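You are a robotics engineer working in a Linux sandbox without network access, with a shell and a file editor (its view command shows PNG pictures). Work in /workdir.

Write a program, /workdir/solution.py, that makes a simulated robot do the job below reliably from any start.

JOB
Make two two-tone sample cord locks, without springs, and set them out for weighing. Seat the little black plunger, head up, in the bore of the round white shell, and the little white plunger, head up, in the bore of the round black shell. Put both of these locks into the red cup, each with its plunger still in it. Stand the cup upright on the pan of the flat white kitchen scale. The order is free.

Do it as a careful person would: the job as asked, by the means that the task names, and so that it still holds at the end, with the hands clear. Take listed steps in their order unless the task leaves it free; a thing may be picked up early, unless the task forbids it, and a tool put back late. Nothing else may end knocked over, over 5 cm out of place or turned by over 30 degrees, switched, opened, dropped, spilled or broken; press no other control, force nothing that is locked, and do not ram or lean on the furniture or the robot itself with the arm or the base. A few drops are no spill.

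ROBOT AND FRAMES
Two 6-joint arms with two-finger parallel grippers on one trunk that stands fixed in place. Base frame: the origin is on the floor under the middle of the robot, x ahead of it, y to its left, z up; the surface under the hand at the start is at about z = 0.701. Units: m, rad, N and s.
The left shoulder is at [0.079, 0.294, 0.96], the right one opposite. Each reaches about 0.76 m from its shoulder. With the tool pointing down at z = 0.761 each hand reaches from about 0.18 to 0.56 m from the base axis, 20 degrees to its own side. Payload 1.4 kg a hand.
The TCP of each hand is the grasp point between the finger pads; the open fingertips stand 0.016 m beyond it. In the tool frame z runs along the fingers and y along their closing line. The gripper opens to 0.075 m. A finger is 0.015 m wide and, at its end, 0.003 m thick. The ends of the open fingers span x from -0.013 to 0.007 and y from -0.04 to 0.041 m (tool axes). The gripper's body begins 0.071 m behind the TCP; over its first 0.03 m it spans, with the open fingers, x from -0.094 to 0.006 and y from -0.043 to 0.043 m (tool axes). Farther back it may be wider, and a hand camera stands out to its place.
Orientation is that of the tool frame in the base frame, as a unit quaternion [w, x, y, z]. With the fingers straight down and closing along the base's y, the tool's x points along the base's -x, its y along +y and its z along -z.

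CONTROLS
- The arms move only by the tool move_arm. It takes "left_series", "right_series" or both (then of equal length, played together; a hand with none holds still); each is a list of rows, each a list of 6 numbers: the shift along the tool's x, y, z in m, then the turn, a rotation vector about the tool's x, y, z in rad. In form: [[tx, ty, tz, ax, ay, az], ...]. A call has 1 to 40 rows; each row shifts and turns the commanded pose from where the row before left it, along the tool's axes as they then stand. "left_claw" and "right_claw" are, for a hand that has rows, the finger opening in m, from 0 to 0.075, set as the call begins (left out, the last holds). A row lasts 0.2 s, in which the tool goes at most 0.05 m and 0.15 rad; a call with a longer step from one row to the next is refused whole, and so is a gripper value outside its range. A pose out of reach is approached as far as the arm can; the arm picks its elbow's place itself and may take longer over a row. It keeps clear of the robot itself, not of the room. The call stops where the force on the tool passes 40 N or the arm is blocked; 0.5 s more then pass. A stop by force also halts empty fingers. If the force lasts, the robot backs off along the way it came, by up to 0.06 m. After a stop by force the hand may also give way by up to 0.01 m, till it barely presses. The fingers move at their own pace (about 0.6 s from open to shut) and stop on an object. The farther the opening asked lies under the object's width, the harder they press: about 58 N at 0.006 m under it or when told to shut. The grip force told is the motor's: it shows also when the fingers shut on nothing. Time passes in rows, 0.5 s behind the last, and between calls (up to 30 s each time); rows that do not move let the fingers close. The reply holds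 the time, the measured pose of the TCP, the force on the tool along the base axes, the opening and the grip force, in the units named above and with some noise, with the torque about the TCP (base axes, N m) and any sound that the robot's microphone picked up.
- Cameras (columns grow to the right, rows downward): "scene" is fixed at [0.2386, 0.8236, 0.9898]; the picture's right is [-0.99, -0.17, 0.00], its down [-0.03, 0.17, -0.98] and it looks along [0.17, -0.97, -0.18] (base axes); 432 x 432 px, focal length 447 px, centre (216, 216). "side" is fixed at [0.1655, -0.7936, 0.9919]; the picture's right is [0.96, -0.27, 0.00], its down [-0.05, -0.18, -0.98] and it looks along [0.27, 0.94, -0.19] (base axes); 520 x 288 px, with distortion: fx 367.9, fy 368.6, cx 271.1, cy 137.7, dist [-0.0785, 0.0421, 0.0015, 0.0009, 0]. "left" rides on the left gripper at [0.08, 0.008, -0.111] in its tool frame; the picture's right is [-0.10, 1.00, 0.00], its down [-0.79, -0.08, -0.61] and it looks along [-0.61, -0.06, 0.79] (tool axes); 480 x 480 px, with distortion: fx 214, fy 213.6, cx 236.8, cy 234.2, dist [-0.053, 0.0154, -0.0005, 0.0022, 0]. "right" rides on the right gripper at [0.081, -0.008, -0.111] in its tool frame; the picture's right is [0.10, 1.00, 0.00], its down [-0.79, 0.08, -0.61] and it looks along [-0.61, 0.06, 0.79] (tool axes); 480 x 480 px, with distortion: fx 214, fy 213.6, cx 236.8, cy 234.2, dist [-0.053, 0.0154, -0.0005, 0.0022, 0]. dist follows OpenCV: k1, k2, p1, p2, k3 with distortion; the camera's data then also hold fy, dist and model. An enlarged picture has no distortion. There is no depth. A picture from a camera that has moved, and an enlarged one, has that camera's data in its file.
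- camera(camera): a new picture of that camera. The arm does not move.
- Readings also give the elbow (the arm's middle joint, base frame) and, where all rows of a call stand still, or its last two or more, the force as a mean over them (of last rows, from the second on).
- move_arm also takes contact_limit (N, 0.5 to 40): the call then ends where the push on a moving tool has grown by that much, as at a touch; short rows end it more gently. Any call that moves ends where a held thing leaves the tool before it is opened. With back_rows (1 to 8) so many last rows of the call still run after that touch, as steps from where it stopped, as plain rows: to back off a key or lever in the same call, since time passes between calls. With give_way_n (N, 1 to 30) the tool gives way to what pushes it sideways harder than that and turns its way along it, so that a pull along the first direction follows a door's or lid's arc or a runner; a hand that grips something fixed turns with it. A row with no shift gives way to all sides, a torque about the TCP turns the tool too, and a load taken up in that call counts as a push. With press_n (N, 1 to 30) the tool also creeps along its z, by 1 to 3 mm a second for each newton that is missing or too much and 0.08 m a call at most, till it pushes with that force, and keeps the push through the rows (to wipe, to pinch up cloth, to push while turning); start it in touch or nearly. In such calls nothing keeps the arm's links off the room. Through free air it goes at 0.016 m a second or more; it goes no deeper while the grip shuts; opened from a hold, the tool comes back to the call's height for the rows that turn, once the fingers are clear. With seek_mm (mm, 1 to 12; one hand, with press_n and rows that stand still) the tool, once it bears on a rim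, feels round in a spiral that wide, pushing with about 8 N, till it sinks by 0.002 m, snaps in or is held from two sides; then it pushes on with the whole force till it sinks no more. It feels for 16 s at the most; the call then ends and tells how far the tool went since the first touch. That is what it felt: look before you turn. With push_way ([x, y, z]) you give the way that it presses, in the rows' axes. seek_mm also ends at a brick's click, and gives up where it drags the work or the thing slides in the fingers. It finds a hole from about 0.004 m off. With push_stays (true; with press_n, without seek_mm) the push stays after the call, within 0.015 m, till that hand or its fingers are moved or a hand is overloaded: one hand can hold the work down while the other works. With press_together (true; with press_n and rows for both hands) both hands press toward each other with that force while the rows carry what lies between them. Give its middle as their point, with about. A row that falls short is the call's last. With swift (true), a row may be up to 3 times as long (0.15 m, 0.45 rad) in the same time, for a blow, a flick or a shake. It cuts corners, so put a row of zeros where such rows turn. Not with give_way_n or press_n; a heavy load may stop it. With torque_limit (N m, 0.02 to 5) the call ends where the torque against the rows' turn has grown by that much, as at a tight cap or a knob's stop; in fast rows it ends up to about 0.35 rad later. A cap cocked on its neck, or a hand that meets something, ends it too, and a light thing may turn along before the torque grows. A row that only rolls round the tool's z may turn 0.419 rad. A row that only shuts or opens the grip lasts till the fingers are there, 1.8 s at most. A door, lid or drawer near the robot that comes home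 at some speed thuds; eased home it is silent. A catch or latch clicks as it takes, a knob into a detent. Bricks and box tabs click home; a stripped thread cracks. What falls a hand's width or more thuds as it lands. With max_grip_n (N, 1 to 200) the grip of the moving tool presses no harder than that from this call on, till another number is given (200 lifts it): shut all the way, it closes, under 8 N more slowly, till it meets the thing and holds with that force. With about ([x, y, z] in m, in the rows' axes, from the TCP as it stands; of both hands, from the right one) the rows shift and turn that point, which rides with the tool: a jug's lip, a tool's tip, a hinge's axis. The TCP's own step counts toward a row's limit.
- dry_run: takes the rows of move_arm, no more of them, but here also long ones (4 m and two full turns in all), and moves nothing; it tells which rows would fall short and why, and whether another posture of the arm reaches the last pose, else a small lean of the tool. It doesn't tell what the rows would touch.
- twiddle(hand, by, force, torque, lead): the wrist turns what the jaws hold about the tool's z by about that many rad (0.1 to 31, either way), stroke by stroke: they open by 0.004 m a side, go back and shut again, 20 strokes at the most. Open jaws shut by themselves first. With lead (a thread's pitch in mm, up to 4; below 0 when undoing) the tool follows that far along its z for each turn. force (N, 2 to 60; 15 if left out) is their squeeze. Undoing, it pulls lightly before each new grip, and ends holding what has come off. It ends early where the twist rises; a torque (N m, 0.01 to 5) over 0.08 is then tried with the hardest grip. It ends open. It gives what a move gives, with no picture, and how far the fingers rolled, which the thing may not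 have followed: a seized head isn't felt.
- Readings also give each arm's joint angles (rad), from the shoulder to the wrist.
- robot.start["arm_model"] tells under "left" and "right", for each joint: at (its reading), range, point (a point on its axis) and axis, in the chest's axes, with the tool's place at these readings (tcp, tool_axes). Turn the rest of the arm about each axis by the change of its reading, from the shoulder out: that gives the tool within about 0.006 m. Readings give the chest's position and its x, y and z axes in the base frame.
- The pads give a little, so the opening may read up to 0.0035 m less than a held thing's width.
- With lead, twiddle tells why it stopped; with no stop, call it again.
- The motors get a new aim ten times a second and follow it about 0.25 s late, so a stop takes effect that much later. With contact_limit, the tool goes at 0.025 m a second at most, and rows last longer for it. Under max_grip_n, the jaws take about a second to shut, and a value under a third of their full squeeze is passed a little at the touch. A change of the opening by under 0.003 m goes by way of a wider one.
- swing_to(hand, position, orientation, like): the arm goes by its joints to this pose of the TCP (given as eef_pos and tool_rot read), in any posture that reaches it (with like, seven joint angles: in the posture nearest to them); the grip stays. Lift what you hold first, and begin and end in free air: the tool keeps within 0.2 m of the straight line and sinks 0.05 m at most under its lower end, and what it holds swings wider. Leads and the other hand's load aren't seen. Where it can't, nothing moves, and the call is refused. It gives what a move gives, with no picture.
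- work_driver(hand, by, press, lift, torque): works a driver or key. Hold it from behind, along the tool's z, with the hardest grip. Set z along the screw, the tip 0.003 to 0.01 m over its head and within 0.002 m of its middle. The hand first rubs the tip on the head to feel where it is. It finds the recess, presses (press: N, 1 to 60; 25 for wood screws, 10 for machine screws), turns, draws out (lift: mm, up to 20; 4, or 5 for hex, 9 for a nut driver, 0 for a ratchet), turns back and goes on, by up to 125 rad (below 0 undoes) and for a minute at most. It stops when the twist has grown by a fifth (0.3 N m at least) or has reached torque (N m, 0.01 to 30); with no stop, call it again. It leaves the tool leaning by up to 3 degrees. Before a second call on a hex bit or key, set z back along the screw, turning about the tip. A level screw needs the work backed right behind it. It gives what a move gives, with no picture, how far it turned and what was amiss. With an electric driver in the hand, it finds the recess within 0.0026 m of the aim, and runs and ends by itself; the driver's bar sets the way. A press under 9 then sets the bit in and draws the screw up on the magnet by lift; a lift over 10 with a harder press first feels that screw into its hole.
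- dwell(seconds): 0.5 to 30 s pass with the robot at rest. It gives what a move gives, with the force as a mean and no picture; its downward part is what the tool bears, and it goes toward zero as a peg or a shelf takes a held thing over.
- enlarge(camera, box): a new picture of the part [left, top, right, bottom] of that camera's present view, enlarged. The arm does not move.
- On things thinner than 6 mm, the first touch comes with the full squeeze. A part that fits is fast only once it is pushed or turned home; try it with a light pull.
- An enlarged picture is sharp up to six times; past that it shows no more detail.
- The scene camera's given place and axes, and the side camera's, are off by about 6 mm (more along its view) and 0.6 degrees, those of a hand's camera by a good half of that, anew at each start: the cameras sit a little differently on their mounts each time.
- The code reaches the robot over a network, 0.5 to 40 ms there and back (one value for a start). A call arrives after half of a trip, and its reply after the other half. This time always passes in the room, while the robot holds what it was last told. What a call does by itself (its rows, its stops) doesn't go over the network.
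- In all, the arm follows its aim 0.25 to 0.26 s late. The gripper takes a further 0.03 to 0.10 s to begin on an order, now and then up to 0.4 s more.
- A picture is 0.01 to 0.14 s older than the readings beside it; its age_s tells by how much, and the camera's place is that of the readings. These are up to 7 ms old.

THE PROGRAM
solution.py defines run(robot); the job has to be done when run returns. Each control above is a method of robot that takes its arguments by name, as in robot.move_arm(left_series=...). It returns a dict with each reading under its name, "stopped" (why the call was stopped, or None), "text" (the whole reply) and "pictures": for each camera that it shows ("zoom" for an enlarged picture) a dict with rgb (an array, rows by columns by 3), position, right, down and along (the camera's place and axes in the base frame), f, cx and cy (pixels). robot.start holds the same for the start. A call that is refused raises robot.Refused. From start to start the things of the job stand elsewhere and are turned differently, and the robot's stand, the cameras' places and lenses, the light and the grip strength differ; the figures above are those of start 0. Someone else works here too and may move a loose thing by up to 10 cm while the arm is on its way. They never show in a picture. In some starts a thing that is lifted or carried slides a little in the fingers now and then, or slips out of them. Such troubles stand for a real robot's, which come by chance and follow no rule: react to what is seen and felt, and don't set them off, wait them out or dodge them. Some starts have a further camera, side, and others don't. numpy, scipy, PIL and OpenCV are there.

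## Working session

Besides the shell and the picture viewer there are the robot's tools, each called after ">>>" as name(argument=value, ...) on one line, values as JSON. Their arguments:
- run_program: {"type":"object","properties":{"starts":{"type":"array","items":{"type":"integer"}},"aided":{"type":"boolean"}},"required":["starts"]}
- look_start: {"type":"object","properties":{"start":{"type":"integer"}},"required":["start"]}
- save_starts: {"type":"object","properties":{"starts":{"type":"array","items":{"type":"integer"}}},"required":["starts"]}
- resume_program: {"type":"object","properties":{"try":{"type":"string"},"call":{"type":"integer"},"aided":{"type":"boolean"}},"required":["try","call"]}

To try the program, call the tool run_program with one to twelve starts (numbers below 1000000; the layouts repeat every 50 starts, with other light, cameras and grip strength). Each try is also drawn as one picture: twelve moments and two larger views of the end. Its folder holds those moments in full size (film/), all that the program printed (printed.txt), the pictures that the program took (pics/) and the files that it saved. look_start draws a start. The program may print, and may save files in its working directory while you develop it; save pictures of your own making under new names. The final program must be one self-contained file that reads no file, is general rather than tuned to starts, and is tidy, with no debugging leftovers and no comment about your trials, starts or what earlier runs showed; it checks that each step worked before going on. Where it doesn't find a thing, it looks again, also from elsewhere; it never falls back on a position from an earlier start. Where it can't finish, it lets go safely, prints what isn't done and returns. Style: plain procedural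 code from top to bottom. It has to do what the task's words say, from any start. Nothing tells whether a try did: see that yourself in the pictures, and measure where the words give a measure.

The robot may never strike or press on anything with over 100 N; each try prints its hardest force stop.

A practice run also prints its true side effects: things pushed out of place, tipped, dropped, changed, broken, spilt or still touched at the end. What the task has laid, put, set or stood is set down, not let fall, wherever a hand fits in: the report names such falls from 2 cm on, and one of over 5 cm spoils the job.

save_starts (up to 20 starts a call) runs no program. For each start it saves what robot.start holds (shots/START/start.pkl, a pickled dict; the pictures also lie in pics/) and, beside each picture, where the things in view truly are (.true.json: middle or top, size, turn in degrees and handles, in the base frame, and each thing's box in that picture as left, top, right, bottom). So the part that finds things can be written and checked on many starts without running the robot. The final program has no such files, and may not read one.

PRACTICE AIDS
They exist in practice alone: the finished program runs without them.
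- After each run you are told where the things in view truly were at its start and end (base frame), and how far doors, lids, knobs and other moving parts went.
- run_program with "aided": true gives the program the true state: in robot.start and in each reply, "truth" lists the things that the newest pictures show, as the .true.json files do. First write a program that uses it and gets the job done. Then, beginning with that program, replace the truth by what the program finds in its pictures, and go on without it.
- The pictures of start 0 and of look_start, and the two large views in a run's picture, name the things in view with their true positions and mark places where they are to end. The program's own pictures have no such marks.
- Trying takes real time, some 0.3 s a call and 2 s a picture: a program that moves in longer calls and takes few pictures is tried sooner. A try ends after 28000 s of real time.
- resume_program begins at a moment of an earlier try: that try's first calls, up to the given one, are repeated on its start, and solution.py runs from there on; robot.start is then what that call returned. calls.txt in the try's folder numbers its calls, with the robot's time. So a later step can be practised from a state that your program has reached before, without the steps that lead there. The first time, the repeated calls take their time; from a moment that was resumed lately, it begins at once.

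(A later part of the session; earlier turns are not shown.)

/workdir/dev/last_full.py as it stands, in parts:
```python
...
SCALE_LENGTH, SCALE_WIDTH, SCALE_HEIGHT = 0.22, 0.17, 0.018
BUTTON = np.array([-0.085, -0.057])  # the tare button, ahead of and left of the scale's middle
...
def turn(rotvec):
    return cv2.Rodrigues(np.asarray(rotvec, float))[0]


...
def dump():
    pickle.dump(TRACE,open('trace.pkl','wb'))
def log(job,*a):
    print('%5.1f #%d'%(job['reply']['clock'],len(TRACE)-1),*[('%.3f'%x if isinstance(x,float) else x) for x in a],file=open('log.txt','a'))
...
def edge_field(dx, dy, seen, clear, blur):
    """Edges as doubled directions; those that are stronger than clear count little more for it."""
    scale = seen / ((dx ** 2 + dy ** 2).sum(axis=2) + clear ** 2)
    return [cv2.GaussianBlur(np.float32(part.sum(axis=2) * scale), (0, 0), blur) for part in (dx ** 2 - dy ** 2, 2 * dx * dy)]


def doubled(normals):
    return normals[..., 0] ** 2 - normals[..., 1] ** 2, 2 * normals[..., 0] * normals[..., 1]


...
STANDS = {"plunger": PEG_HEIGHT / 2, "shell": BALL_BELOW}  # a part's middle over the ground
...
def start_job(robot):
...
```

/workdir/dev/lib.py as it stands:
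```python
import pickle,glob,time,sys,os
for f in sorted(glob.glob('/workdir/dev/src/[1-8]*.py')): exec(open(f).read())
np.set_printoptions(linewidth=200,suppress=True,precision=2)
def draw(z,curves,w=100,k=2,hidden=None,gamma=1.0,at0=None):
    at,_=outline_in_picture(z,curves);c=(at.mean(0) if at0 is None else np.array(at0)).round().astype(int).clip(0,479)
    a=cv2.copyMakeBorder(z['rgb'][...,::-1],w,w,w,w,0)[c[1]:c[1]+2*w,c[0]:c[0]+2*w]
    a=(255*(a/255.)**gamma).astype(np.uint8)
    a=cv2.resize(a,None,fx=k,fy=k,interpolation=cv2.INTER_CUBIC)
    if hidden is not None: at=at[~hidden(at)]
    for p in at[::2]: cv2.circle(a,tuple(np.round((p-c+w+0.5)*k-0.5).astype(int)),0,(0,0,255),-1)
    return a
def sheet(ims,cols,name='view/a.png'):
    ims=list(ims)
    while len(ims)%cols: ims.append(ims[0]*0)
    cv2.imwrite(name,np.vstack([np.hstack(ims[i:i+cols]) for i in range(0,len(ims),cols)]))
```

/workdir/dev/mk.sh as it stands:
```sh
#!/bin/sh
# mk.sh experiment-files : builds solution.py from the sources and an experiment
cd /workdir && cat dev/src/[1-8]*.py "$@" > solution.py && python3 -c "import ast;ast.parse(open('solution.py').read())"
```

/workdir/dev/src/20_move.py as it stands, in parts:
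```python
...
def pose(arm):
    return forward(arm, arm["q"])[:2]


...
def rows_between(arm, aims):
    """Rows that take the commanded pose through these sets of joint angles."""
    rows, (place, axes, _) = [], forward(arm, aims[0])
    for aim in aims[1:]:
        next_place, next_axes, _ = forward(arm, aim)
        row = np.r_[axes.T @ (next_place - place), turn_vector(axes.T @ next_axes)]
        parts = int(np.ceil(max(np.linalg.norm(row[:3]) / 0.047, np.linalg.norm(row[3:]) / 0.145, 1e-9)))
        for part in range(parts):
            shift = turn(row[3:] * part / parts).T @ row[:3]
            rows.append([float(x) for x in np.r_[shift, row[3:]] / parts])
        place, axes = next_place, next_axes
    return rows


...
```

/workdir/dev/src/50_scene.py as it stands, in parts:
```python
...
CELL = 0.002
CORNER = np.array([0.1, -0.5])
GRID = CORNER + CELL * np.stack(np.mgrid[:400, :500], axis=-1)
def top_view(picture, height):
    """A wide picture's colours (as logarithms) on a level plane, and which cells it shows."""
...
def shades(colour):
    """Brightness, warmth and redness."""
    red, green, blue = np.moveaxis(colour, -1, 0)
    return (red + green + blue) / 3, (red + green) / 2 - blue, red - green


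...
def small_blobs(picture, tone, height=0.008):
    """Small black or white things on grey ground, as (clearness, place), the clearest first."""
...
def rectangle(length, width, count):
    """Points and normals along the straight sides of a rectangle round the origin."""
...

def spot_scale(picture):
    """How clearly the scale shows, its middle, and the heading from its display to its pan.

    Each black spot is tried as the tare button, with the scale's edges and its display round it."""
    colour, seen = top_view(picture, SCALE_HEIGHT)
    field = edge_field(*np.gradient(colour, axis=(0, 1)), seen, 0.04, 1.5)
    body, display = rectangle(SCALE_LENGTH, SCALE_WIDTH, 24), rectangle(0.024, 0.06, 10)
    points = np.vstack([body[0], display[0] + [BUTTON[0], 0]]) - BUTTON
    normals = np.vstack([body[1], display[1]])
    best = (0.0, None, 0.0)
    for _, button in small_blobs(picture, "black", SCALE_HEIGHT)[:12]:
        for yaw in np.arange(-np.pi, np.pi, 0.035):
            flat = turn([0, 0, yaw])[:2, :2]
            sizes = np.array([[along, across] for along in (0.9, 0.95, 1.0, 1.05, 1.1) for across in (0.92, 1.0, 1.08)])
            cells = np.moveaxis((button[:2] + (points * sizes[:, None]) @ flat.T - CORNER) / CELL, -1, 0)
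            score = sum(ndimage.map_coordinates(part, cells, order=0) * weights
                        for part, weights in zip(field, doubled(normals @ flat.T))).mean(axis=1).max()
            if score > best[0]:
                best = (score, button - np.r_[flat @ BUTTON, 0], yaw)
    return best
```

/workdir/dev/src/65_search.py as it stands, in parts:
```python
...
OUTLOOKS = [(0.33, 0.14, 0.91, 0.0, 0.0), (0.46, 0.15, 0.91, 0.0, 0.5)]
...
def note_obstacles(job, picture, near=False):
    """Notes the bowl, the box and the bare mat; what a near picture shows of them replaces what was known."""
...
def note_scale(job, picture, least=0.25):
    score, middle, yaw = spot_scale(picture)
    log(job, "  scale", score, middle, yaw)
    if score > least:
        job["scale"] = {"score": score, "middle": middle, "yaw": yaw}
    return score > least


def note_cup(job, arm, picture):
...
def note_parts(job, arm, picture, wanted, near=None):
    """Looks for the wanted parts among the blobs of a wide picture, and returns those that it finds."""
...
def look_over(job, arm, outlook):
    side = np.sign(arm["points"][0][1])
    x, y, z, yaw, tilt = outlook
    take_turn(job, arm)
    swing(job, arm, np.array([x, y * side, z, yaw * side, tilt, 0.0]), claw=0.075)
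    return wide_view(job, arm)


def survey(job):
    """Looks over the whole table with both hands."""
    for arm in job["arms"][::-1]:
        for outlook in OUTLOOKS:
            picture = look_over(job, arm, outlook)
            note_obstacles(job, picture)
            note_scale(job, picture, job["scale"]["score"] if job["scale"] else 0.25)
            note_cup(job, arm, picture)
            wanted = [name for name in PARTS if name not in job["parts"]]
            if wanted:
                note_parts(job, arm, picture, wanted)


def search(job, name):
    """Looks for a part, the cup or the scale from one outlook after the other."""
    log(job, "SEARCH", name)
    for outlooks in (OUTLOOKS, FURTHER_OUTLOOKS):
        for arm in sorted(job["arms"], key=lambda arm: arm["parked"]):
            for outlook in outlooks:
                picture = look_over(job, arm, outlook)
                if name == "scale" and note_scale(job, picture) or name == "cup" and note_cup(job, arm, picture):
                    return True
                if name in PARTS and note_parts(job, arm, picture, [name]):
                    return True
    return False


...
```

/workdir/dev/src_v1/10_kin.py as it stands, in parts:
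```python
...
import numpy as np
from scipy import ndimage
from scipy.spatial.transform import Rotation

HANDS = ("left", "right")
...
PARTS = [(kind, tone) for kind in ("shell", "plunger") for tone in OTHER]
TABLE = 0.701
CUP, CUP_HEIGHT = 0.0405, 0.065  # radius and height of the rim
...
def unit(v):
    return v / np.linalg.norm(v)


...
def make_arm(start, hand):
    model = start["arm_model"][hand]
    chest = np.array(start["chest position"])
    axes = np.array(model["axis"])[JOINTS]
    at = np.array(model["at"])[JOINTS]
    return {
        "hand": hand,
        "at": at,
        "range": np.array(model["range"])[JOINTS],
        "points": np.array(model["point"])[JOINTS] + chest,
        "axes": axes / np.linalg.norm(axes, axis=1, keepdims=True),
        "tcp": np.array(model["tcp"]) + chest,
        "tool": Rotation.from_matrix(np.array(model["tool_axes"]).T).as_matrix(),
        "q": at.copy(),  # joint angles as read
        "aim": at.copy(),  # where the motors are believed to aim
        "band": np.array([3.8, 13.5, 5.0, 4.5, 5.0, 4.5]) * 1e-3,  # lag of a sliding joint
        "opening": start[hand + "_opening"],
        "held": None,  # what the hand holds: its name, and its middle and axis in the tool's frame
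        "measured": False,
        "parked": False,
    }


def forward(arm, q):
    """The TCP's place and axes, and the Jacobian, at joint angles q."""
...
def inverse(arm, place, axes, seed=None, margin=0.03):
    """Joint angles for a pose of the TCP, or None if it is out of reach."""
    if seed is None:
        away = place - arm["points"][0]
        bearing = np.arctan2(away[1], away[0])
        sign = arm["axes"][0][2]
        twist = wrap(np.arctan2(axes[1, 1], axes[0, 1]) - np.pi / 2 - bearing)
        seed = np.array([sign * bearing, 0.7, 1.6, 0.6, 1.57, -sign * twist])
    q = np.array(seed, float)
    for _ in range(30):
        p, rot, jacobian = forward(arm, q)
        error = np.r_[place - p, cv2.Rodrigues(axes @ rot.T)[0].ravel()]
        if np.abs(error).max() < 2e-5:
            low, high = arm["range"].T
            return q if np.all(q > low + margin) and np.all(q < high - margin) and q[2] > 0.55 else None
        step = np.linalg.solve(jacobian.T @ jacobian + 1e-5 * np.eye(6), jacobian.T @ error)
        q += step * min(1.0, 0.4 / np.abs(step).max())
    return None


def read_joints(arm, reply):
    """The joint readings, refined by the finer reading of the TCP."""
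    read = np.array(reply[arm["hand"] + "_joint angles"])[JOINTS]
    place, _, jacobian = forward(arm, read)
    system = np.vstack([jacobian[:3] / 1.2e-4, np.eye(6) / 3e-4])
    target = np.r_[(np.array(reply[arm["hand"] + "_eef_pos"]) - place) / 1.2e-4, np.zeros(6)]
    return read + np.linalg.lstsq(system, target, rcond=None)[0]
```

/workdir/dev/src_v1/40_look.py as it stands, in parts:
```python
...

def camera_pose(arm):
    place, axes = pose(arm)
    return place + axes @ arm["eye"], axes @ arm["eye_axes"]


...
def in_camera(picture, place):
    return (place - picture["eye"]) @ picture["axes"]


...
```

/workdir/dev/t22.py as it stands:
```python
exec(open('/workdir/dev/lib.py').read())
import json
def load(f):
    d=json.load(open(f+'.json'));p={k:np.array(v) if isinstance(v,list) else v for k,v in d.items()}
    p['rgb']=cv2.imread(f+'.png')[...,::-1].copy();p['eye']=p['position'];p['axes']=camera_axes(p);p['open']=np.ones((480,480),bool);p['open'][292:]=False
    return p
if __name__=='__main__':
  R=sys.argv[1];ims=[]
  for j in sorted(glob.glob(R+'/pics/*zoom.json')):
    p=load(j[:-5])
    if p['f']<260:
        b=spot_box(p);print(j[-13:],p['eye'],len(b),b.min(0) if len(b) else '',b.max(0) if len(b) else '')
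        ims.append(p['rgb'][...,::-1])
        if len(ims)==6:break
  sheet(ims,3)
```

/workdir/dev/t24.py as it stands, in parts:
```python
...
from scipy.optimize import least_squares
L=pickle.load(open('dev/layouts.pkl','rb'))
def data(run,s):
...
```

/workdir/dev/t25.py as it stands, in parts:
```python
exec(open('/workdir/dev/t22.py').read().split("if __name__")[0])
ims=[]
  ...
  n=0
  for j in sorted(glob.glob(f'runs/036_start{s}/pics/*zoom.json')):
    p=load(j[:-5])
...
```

```bash
cd /workdir; dev/mk.sh dev/none.py; cat runs/0[23]*/log.txt 2>/dev/null | grep -o "heard.*" | sort | uniq -c | sort -rn | head -12
cat > dev/t26.py <<'E'
exec(open('/workdir/dev/t22.py').read().split("if __name__")[0])
L=pickle.load(open('dev/layouts.pkl','rb'))
def cands(picture):
    colour, seen = top_view(picture, SCALE_HEIGHT)
    field = edge_field(*np.gradient(colour, axis=(0, 1)), seen, 0.04, 1.5)
    body, display = rectangle(SCALE_LENGTH, SCALE_WIDTH, 24), rectangle(0.024, 0.06, 10)
    points = np.vstack([body[0], display[0] + [BUTTON[0], 0]]) - BUTTON
    normals = np.vstack([body[1], display[1]]);out=[]
    inner=np.array([[x,y] for x in np.linspace(-0.008,0.008,5) for y in np.linspace(-0.025,0.025,11)])+[BUTTON[0],0]-BUTTON
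    outer=np.array([[x,y] for x in (-0.018,0.018) for y in np.linspace(-0.025,0.025,11)]+[[x,y] for x in np.linspace(-0.008,0.008,5) for y in (-0.038,0.04)])+[BUTTON[0],0]-BUTTON
    for _, button in small_blobs(picture, "black", SCALE_HEIGHT)[:12]:
        best=(0,)
        for yaw in np.arange(-np.pi, np.pi, 0.035):
            flat = turn([0, 0, yaw])[:2, :2]
            sizes = np.array([[along, across] for along in (0.9, 0.95, 1.0, 1.05, 1.1) for across in (0.92, 1.0, 1.08)])
            cells = np.moveaxis((button[:2] + (points * sizes[:, None]) @ flat.T - CORNER) / CELL, -1, 0)
            sc = sum(ndimage.map_coordinates(part, cells, order=0) * weights for part, weights in zip(field, doubled(normals @ flat.T)))
            k=sc.mean(1).argmax()
            if sc[k].mean()>best[0]:
                f=lambda P:np.median(colour[tuple(np.clip(np.round((button[:2]+P@flat.T-CORNER)/CELL).astype(int),0,399).T)],axis=0)
                best=(sc[k].mean(),button-np.r_[flat@BUTTON,0],yaw,f(inner)-f(outer),sc[k][96:].mean())
        if len(best)>1: out.append(best)
    return sorted(out,key=lambda b:-b[0])
for s in range(8):
  n=0;T=[t for t in L[s] if 'scale' in t['name']][0]
  for j in sorted(glob.glob(f'runs/036_start{s}/pics/*zoom.json')):
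    p=load(j[:-5])
    if p['f']<260:
        n+=1
        for c in cands(p)[:2]:
            if c[0]>0.17: print(s,n,'%.2f d%.2f'%(c[0],c[4]),'off',int(1000*np.linalg.norm(c[1][:2]-T['centre'][:2])),c[3])
        if n==4:break
E
python3 dev/t26.py
```

```text
      6 heard: snap
      2 heard: thud, thud
      1 heard: snap'] T[0 0 -3] t 1 1 sh[404 106]
      1 heard: snap'] T[0 0 -2] t 5 4 sh[265  75]
      1 heard: snap']Traceback (most recent call last):
  File "/workdir/dev/t26.py", line 31, in <module>
    if c[0]>0.17: print(s,n,'%.2f d%.2f'%(c[0],c[4]),'off',int(1000*np.linalg.norm(c[1][:2]-T['centre'][:2])),c[3])
                                                                                            ~^^^^^^^^^^
KeyError: 'centre'
```

```bash
cd /workdir; python3 -c "
import pickle
L=pickle.load(open('dev/layouts.pkl','rb'))
print([t for t in L[0] if 'scale' in t['name']])"; sed -i "s/T\['centre'\]\[:2\]/np.array(T.get('centre',T.get('top')))[:2]/" dev/t26.py; python3 dev/t26.py
```

```text
[{'name': 'kitchen scale pan', 'top': [0.658, 0.11, 0.719], 'size': [0.146, 0.14], 'yaw': -90.0}]
0 1 0.22 d0.01 off 352 [-0.01  0.    0.06]
0 1 0.21 d0.12 off 261 [-0.12 -0.34 -0.52]
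0 2 0.53 d0.46 off 21 [-0.27 -0.18 -0.23]
0 2 0.26 d0.13 off 30 [-0.19 -0.15 -0.17]
0 3 0.30 d0.40 off 36 [-0.21 -0.1  -0.13]
0 3 0.22 d0.07 off 76 [-0.1  -0.09 -0.08]
0 4 0.44 d0.40 off 28 [-0.25 -0.15 -0.2 ]
0 4 0.28 d0.14 off 180 [0.09 0.04 0.04]
1 1 0.22 d-0.03 off 232 [-0. -0.  0.]
1 1 0.21 d0.38 off 275 [ 0.03 -0.   -0.01]
1 2 0.48 d0.50 off 3 [-0.35 -0.26 -0.32]
1 2 0.21 d0.09 off 292 [ 0.   -0.   -0.18]
1 3 0.29 d0.26 off 212 [-0.09 -0.27 -0.3 ]
1 3 0.22 d0.32 off 13 [-0.23 -0.14 -0.18]
1 4 0.46 d0.37 off 11 [-0.3  -0.29 -0.34]
1 4 0.21 d0.11 off 26 [-0.05 -0.18 -0.19]
2 1 0.21 d0.06 off 235 [0.08 0.27 0.29]
2 1 0.20 d-0.03 off 252 [-0.01 -0.03 -0.09]
2 2 0.36 d0.27 off 68 [-0.27 -0.2  -0.25]
2 2 0.33 d-0.01 off 89 [0.26 0.19 0.25]
2 3 0.21 d0.19 off 154 [-0.09 -0.1  -0.09]
2 3 0.20 d0.06 off 220 [0.02 0.02 0.02]
2 4 0.46 d0.34 off 8 [-0.24 -0.17 -0.2 ]
2 4 0.27 d0.21 off 239 [-0.36 -0.46 -0.44]
3 1 0.28 d-0.00 off 446 [0. 0. 0.]
3 1 0.18 d0.11 off 126 [-0.13 -0.11 -0.14]
3 2 0.55 d0.47 off 49 [-0.32 -0.23 -0.3 ]
3 2 0.28 d0.01 off 78 [0.36 0.31 0.35]
3 3 0.33 d-0.01 off 369 [0. 0. 0.]
3 3 0.30 d0.25 off 34 [-0.26 -0.31 -0.34]
3 4 0.50 d0.30 off 18 [-0.29 -0.23 -0.26]
3 4 0.23 d0.06 off 250 [-0.16 -0.16 -0.16]
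4 1 0.26 d0.28 off 130 [-0.1  -0.11 -0.13]
4 1 0.21 d0.19 off 132 [0.08 0.02 0.02]
4 2 0.55 d0.45 off 29 [-0.27 -0.18 -0.21]
4 2 0.33 d0.31 off 37 [-0.26 -0.17 -0.2 ]
4 3 0.27 d0.24 off 12 [-0.27 -0.27 -0.29]
4 3 0.23 d0.08 off 333 [-0.47 -0.48 -0.44]
4 4 0.47 d0.35 off 8 [-0.25 -0.19 -0.22]
4 4 0.23 d0.20 off 41 [0.22 0.29 0.23]
5 1 0.27 d0.01 off 407 [-0.02 -0.02 -0.02]
5 1 0.26 d0.14 off 297 [-0.03 -0.09 -0.05]
5 2 0.56 d0.46 off 31 [-0.27 -0.19 -0.25]
5 2 0.36 d0.31 off 45 [-0.25 -0.17 -0.23]
5 3 0.27 d-0.00 off 396 [-0.01 -0.01 -0.01]
5 3 0.26 d0.32 off 204 [0.16 0.25 0.05]
5 4 0.44 d0.45 off 22 [-0.22 -0.15 -0.19]
5 4 0.24 d0.13 off 215 [-0.31 -0.32 -0.37]
6 1 0.21 d-0.00 off 394 [-0.   -0.01 -0.  ]
6 1 0.20 d-0.01 off 221 [-0.01 -0.01 -0.01]
6 2 0.40 d0.50 off 26 [-0.36 -0.29 -0.34]
6 2 0.22 d0.06 off 2 [0.01 0.03 0.03]
6 3 0.24 d0.05 off 191 [-0.01 -0.   -0.01]
6 3 0.21 d-0.00 off 196 [-0.1  -0.21 -0.24]
6 4 0.27 d0.20 off 31 [-0.29 -0.4  -0.43]
6 4 0.26 d0.17 off 212 [-0.17 -0.17 -0.25]
7 1 0.21 d0.42 off 178 [ 0.11  0.01 -0.01]
7 1 0.20 d0.08 off 273 [-0.04 -0.05  0.06]
7 2 0.52 d0.43 off 29 [-0.29 -0.2  -0.27]
7 2 0.32 d0.26 off 45 [-0.27 -0.2  -0.25]
7 3 0.37 d0.31 off 40 [-0.22 -0.15 -0.19]
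7 3 0.26 d0.23 off 386 [-0.04 -0.02 -0.02]
7 4 0.53 d0.41 off 31 [-0.24 -0.15 -0.2 ]
7 4 0.30 d0.20 off 242 [-0.3  -0.26 -0.06]
```

```bash
cd /workdir/dev; cp -r src src_ctx6; python3 - <<'E'
import re
def sub(f,a,b,n=1):
    s=open('src/'+f).read()
    assert s.count(a)>=1,(f,a)
    open('src/'+f,'w').write(s.replace(a,b) if n==0 else s.replace(a,b,n))
sub('10_kin.py','from scipy import ndimage\n','from scipy import ndimage\nfrom scipy.optimize import least_squares\n')
sub('10_kin.py','''        "q": at.copy(),  # joint angles as read
''','''        "offset": np.zeros(6),  # how far the joints truly stand from where they are read
        "q": at.copy(),  # the joint angles
''')
sub('10_kin.py','''            low, high = arm["range"].T
''','''            low, high = arm["range"].T + arm["offset"]
''')
sub('10_kin.py','''    """The joint readings, refined by the finer reading of the TCP."""''','''    """The joint angles, refined by the finer reading of the TCP."""''')
sub('10_kin.py','return read + np.linalg.lstsq(system, target, rcond=None)[0]','return read + np.linalg.lstsq(system, target, rcond=None)[0] + arm["offset"]')
sub('20_move.py','''    rows, (place, axes, _) = [], forward(arm, aims[0])
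    for aim in aims[1:]:
        next_place, next_axes, _ = forward(arm, aim)
''','''    rows, (place, axes, _) = [], forward(arm, aims[0] - arm["offset"])
    for aim in aims[1:]:
        next_place, next_axes, _ = forward(arm, aim - arm["offset"])
''')
sub('40_look.py','''def camera_pose(arm):
    place, axes = pose(arm)
    return''','''def camera_pose(arm, q=None):
    place, axes, _ = forward(arm, arm["q"] if q is None else q)
    return''')
s=open('src/50_scene.py').read()
s=s[:s.index('def spot_scale')]+'''def spot_scale(picture):
    """How clearly the scale shows, its middle, and the heading from its display to its pan.

    Each black spot is tried as the tare button, with the scale's edges and its grey display round it."""
    colour, seen = top_view(picture, SCALE_HEIGHT)
    field, light = edge_field(*np.gradient(colour, axis=(0, 1)), seen, 0.04, 1.5), shades(colour)[0]
    body, display = rectangle(SCALE_LENGTH, SCALE_WIDTH, 24), rectangle(0.024, 0.06, 10)
    points = np.vstack([body[0] - BUTTON, display[0] - [0, BUTTON[1]]])
    normals = np.vstack([body[1], display[1]])
    frames = np.array([display[0] + gap * display[1] - [0, BUTTON[1]] for gap in (-0.005, 0.006)])
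    sizes = np.array([[along, across] for along in (0.92, 0.96, 1.0, 1.04, 1.08) for across in (0.94, 1.0, 1.06)])
    best = (0.0, None, 0.0)
    for _, button in small_blobs(picture, "black", SCALE_HEIGHT)[:12]:
        for yaw in np.arange(-np.pi, np.pi, 0.035):
            flat = turn([0, 0, yaw])[:2, :2]
            at = lambda values, spots: ndimage.map_coordinates(values, np.moveaxis((button[:2] + spots @ flat.T - CORNER) / CELL, -1, 0), order=0)
            inside, outside = at(light, frames)
            if np.mean((outside - inside > 0.08) & (outside - inside < 0.8)) > 0.5:
                edges = sum(at(part, points * sizes[:, None]) * weights for part, weights in zip(field, doubled(normals @ flat.T)))
                best = max(best, (edges.mean(axis=1).max(), button - np.r_[flat @ BUTTON, 0], yaw), key=lambda match: match[0])
    return best
'''
open('src/50_scene.py','w').write(s)
s=open('src/65_search.py').read()
a=s.index('def survey');b=s.index('def search')
s=s[:a]+'''def sighting_misses(values, arms, sightings, names):
    """How badly the sightings agree with some offsets of the joints and places of the things, in units of their noise."""
    offsets, spots = values[:12].reshape(2, 6), values[12:].reshape(-1, 2)
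    misses = [values[:12] / 0.035]
    for index, q, name, thing in sightings:
        eye, axes = camera_pose(arms[index], q + offsets[index])
        height = CUP_HEIGHT if name == "cup" else STANDS[name[0]]
        miss, view = eye + axes @ thing["place"] - np.r_[spots[names.index(name)], TABLE + height], axes @ unit(thing["place"])
        misses.append((miss - 0.5 * view * (view @ miss)) / 0.003)
        if name == "cup":
            misses.append((axes @ thing["up"])[:2] / 0.017)
    return np.concatenate(misses)


def calibrate(job, sightings):
    """Finds the offsets of the joints with which all that the hands saw stands level on the table, each thing in one place."""
    names = list(dict.fromkeys(name for _, _, name, _ in sightings))
    spots = [(job["cup"] if name == "cup" else job["parts"][name])["place"][:2] for name in names]
    values = np.concatenate([np.zeros(12)] + spots)
    for loss in ("soft_l1", "cauchy"):
        values = least_squares(sighting_misses, values, loss=loss, f_scale=2.0, x_scale=0.01, args=(job["arms"], sightings, names)).x
    for arm, offset in zip(job["arms"], values[:12].reshape(2, 6)):
        arm.update(offset=offset, q=arm["q"] + offset, aim=arm["aim"] + offset)
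    log(job, "CALIBRATED", values[:12] * 57, np.sqrt(np.mean(sighting_misses(values, job["arms"], sightings, names)[12:] ** 2)), len(sightings))
    for index, q, name, thing in sorted(sightings, key=lambda sighting: sighting[3]["share"]):
        eye, axes = camera_pose(job["arms"][index], q + job["arms"][index]["offset"])
        thing = thing | {"place": eye + axes @ thing["place"], "up": axes @ thing["up"]}
        (job if name == "cup" else job["parts"])[name] = thing


def survey(job):
    """Looks over the whole table with both hands, and corrects their readings by what they see."""
    views, sightings = [], []
    for index, arm in list(enumerate(job["arms"]))[::-1]:
        for outlook in OUTLOOKS:
            picture = look_over(job, arm, outlook)
            views.append((arm, arm["q"], picture))
            note_obstacles(job, picture)
            seen = {"cup": job["cup"]} if note_cup(job, arm, picture) else {}
            for name, thing in (seen | note_parts(job, arm, picture, PARTS)).items():
                if thing["share"] > 0.65:
                    sightings.append((index, arm["q"], name, thing | {"place": in_camera(picture, thing["place"]), "up": thing["up"] @ picture["axes"]}))
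    calibrate(job, sightings)
    job.update(bowls=np.zeros((0, 4)), box=np.zeros((0, 4)), bare=np.zeros(GRID.shape[:2], bool))
    for arm, q, picture in views:
        picture["eye"], picture["axes"] = camera_pose(arm, q + arm["offset"])
        note_obstacles(job, picture)
        note_scale(job, picture, job["scale"]["score"] if job["scale"] else 0.25)


'''+s[b:]
open('src/65_search.py','w').write(s)
E
cat > exp_g.py <<'E'

def run(robot):
    job = start_job(robot)
    try:
        survey(job)
        log(job,"RESULT",pickle.dumps(1)[:0],{k:(v["place"]*1000).round().tolist() for k,v in job["parts"].items()},job["cup"] and (job["cup"]["place"]*1000).round(),job["scale"])
        pickle.dump({k:v for k,v in job.items() if k in("parts","cup","scale","bowls","box")},open("job.pkl","wb"))
    finally: dump()
E
./mk.sh dev/exp_g.py; echo ok
```

```text
ok
```

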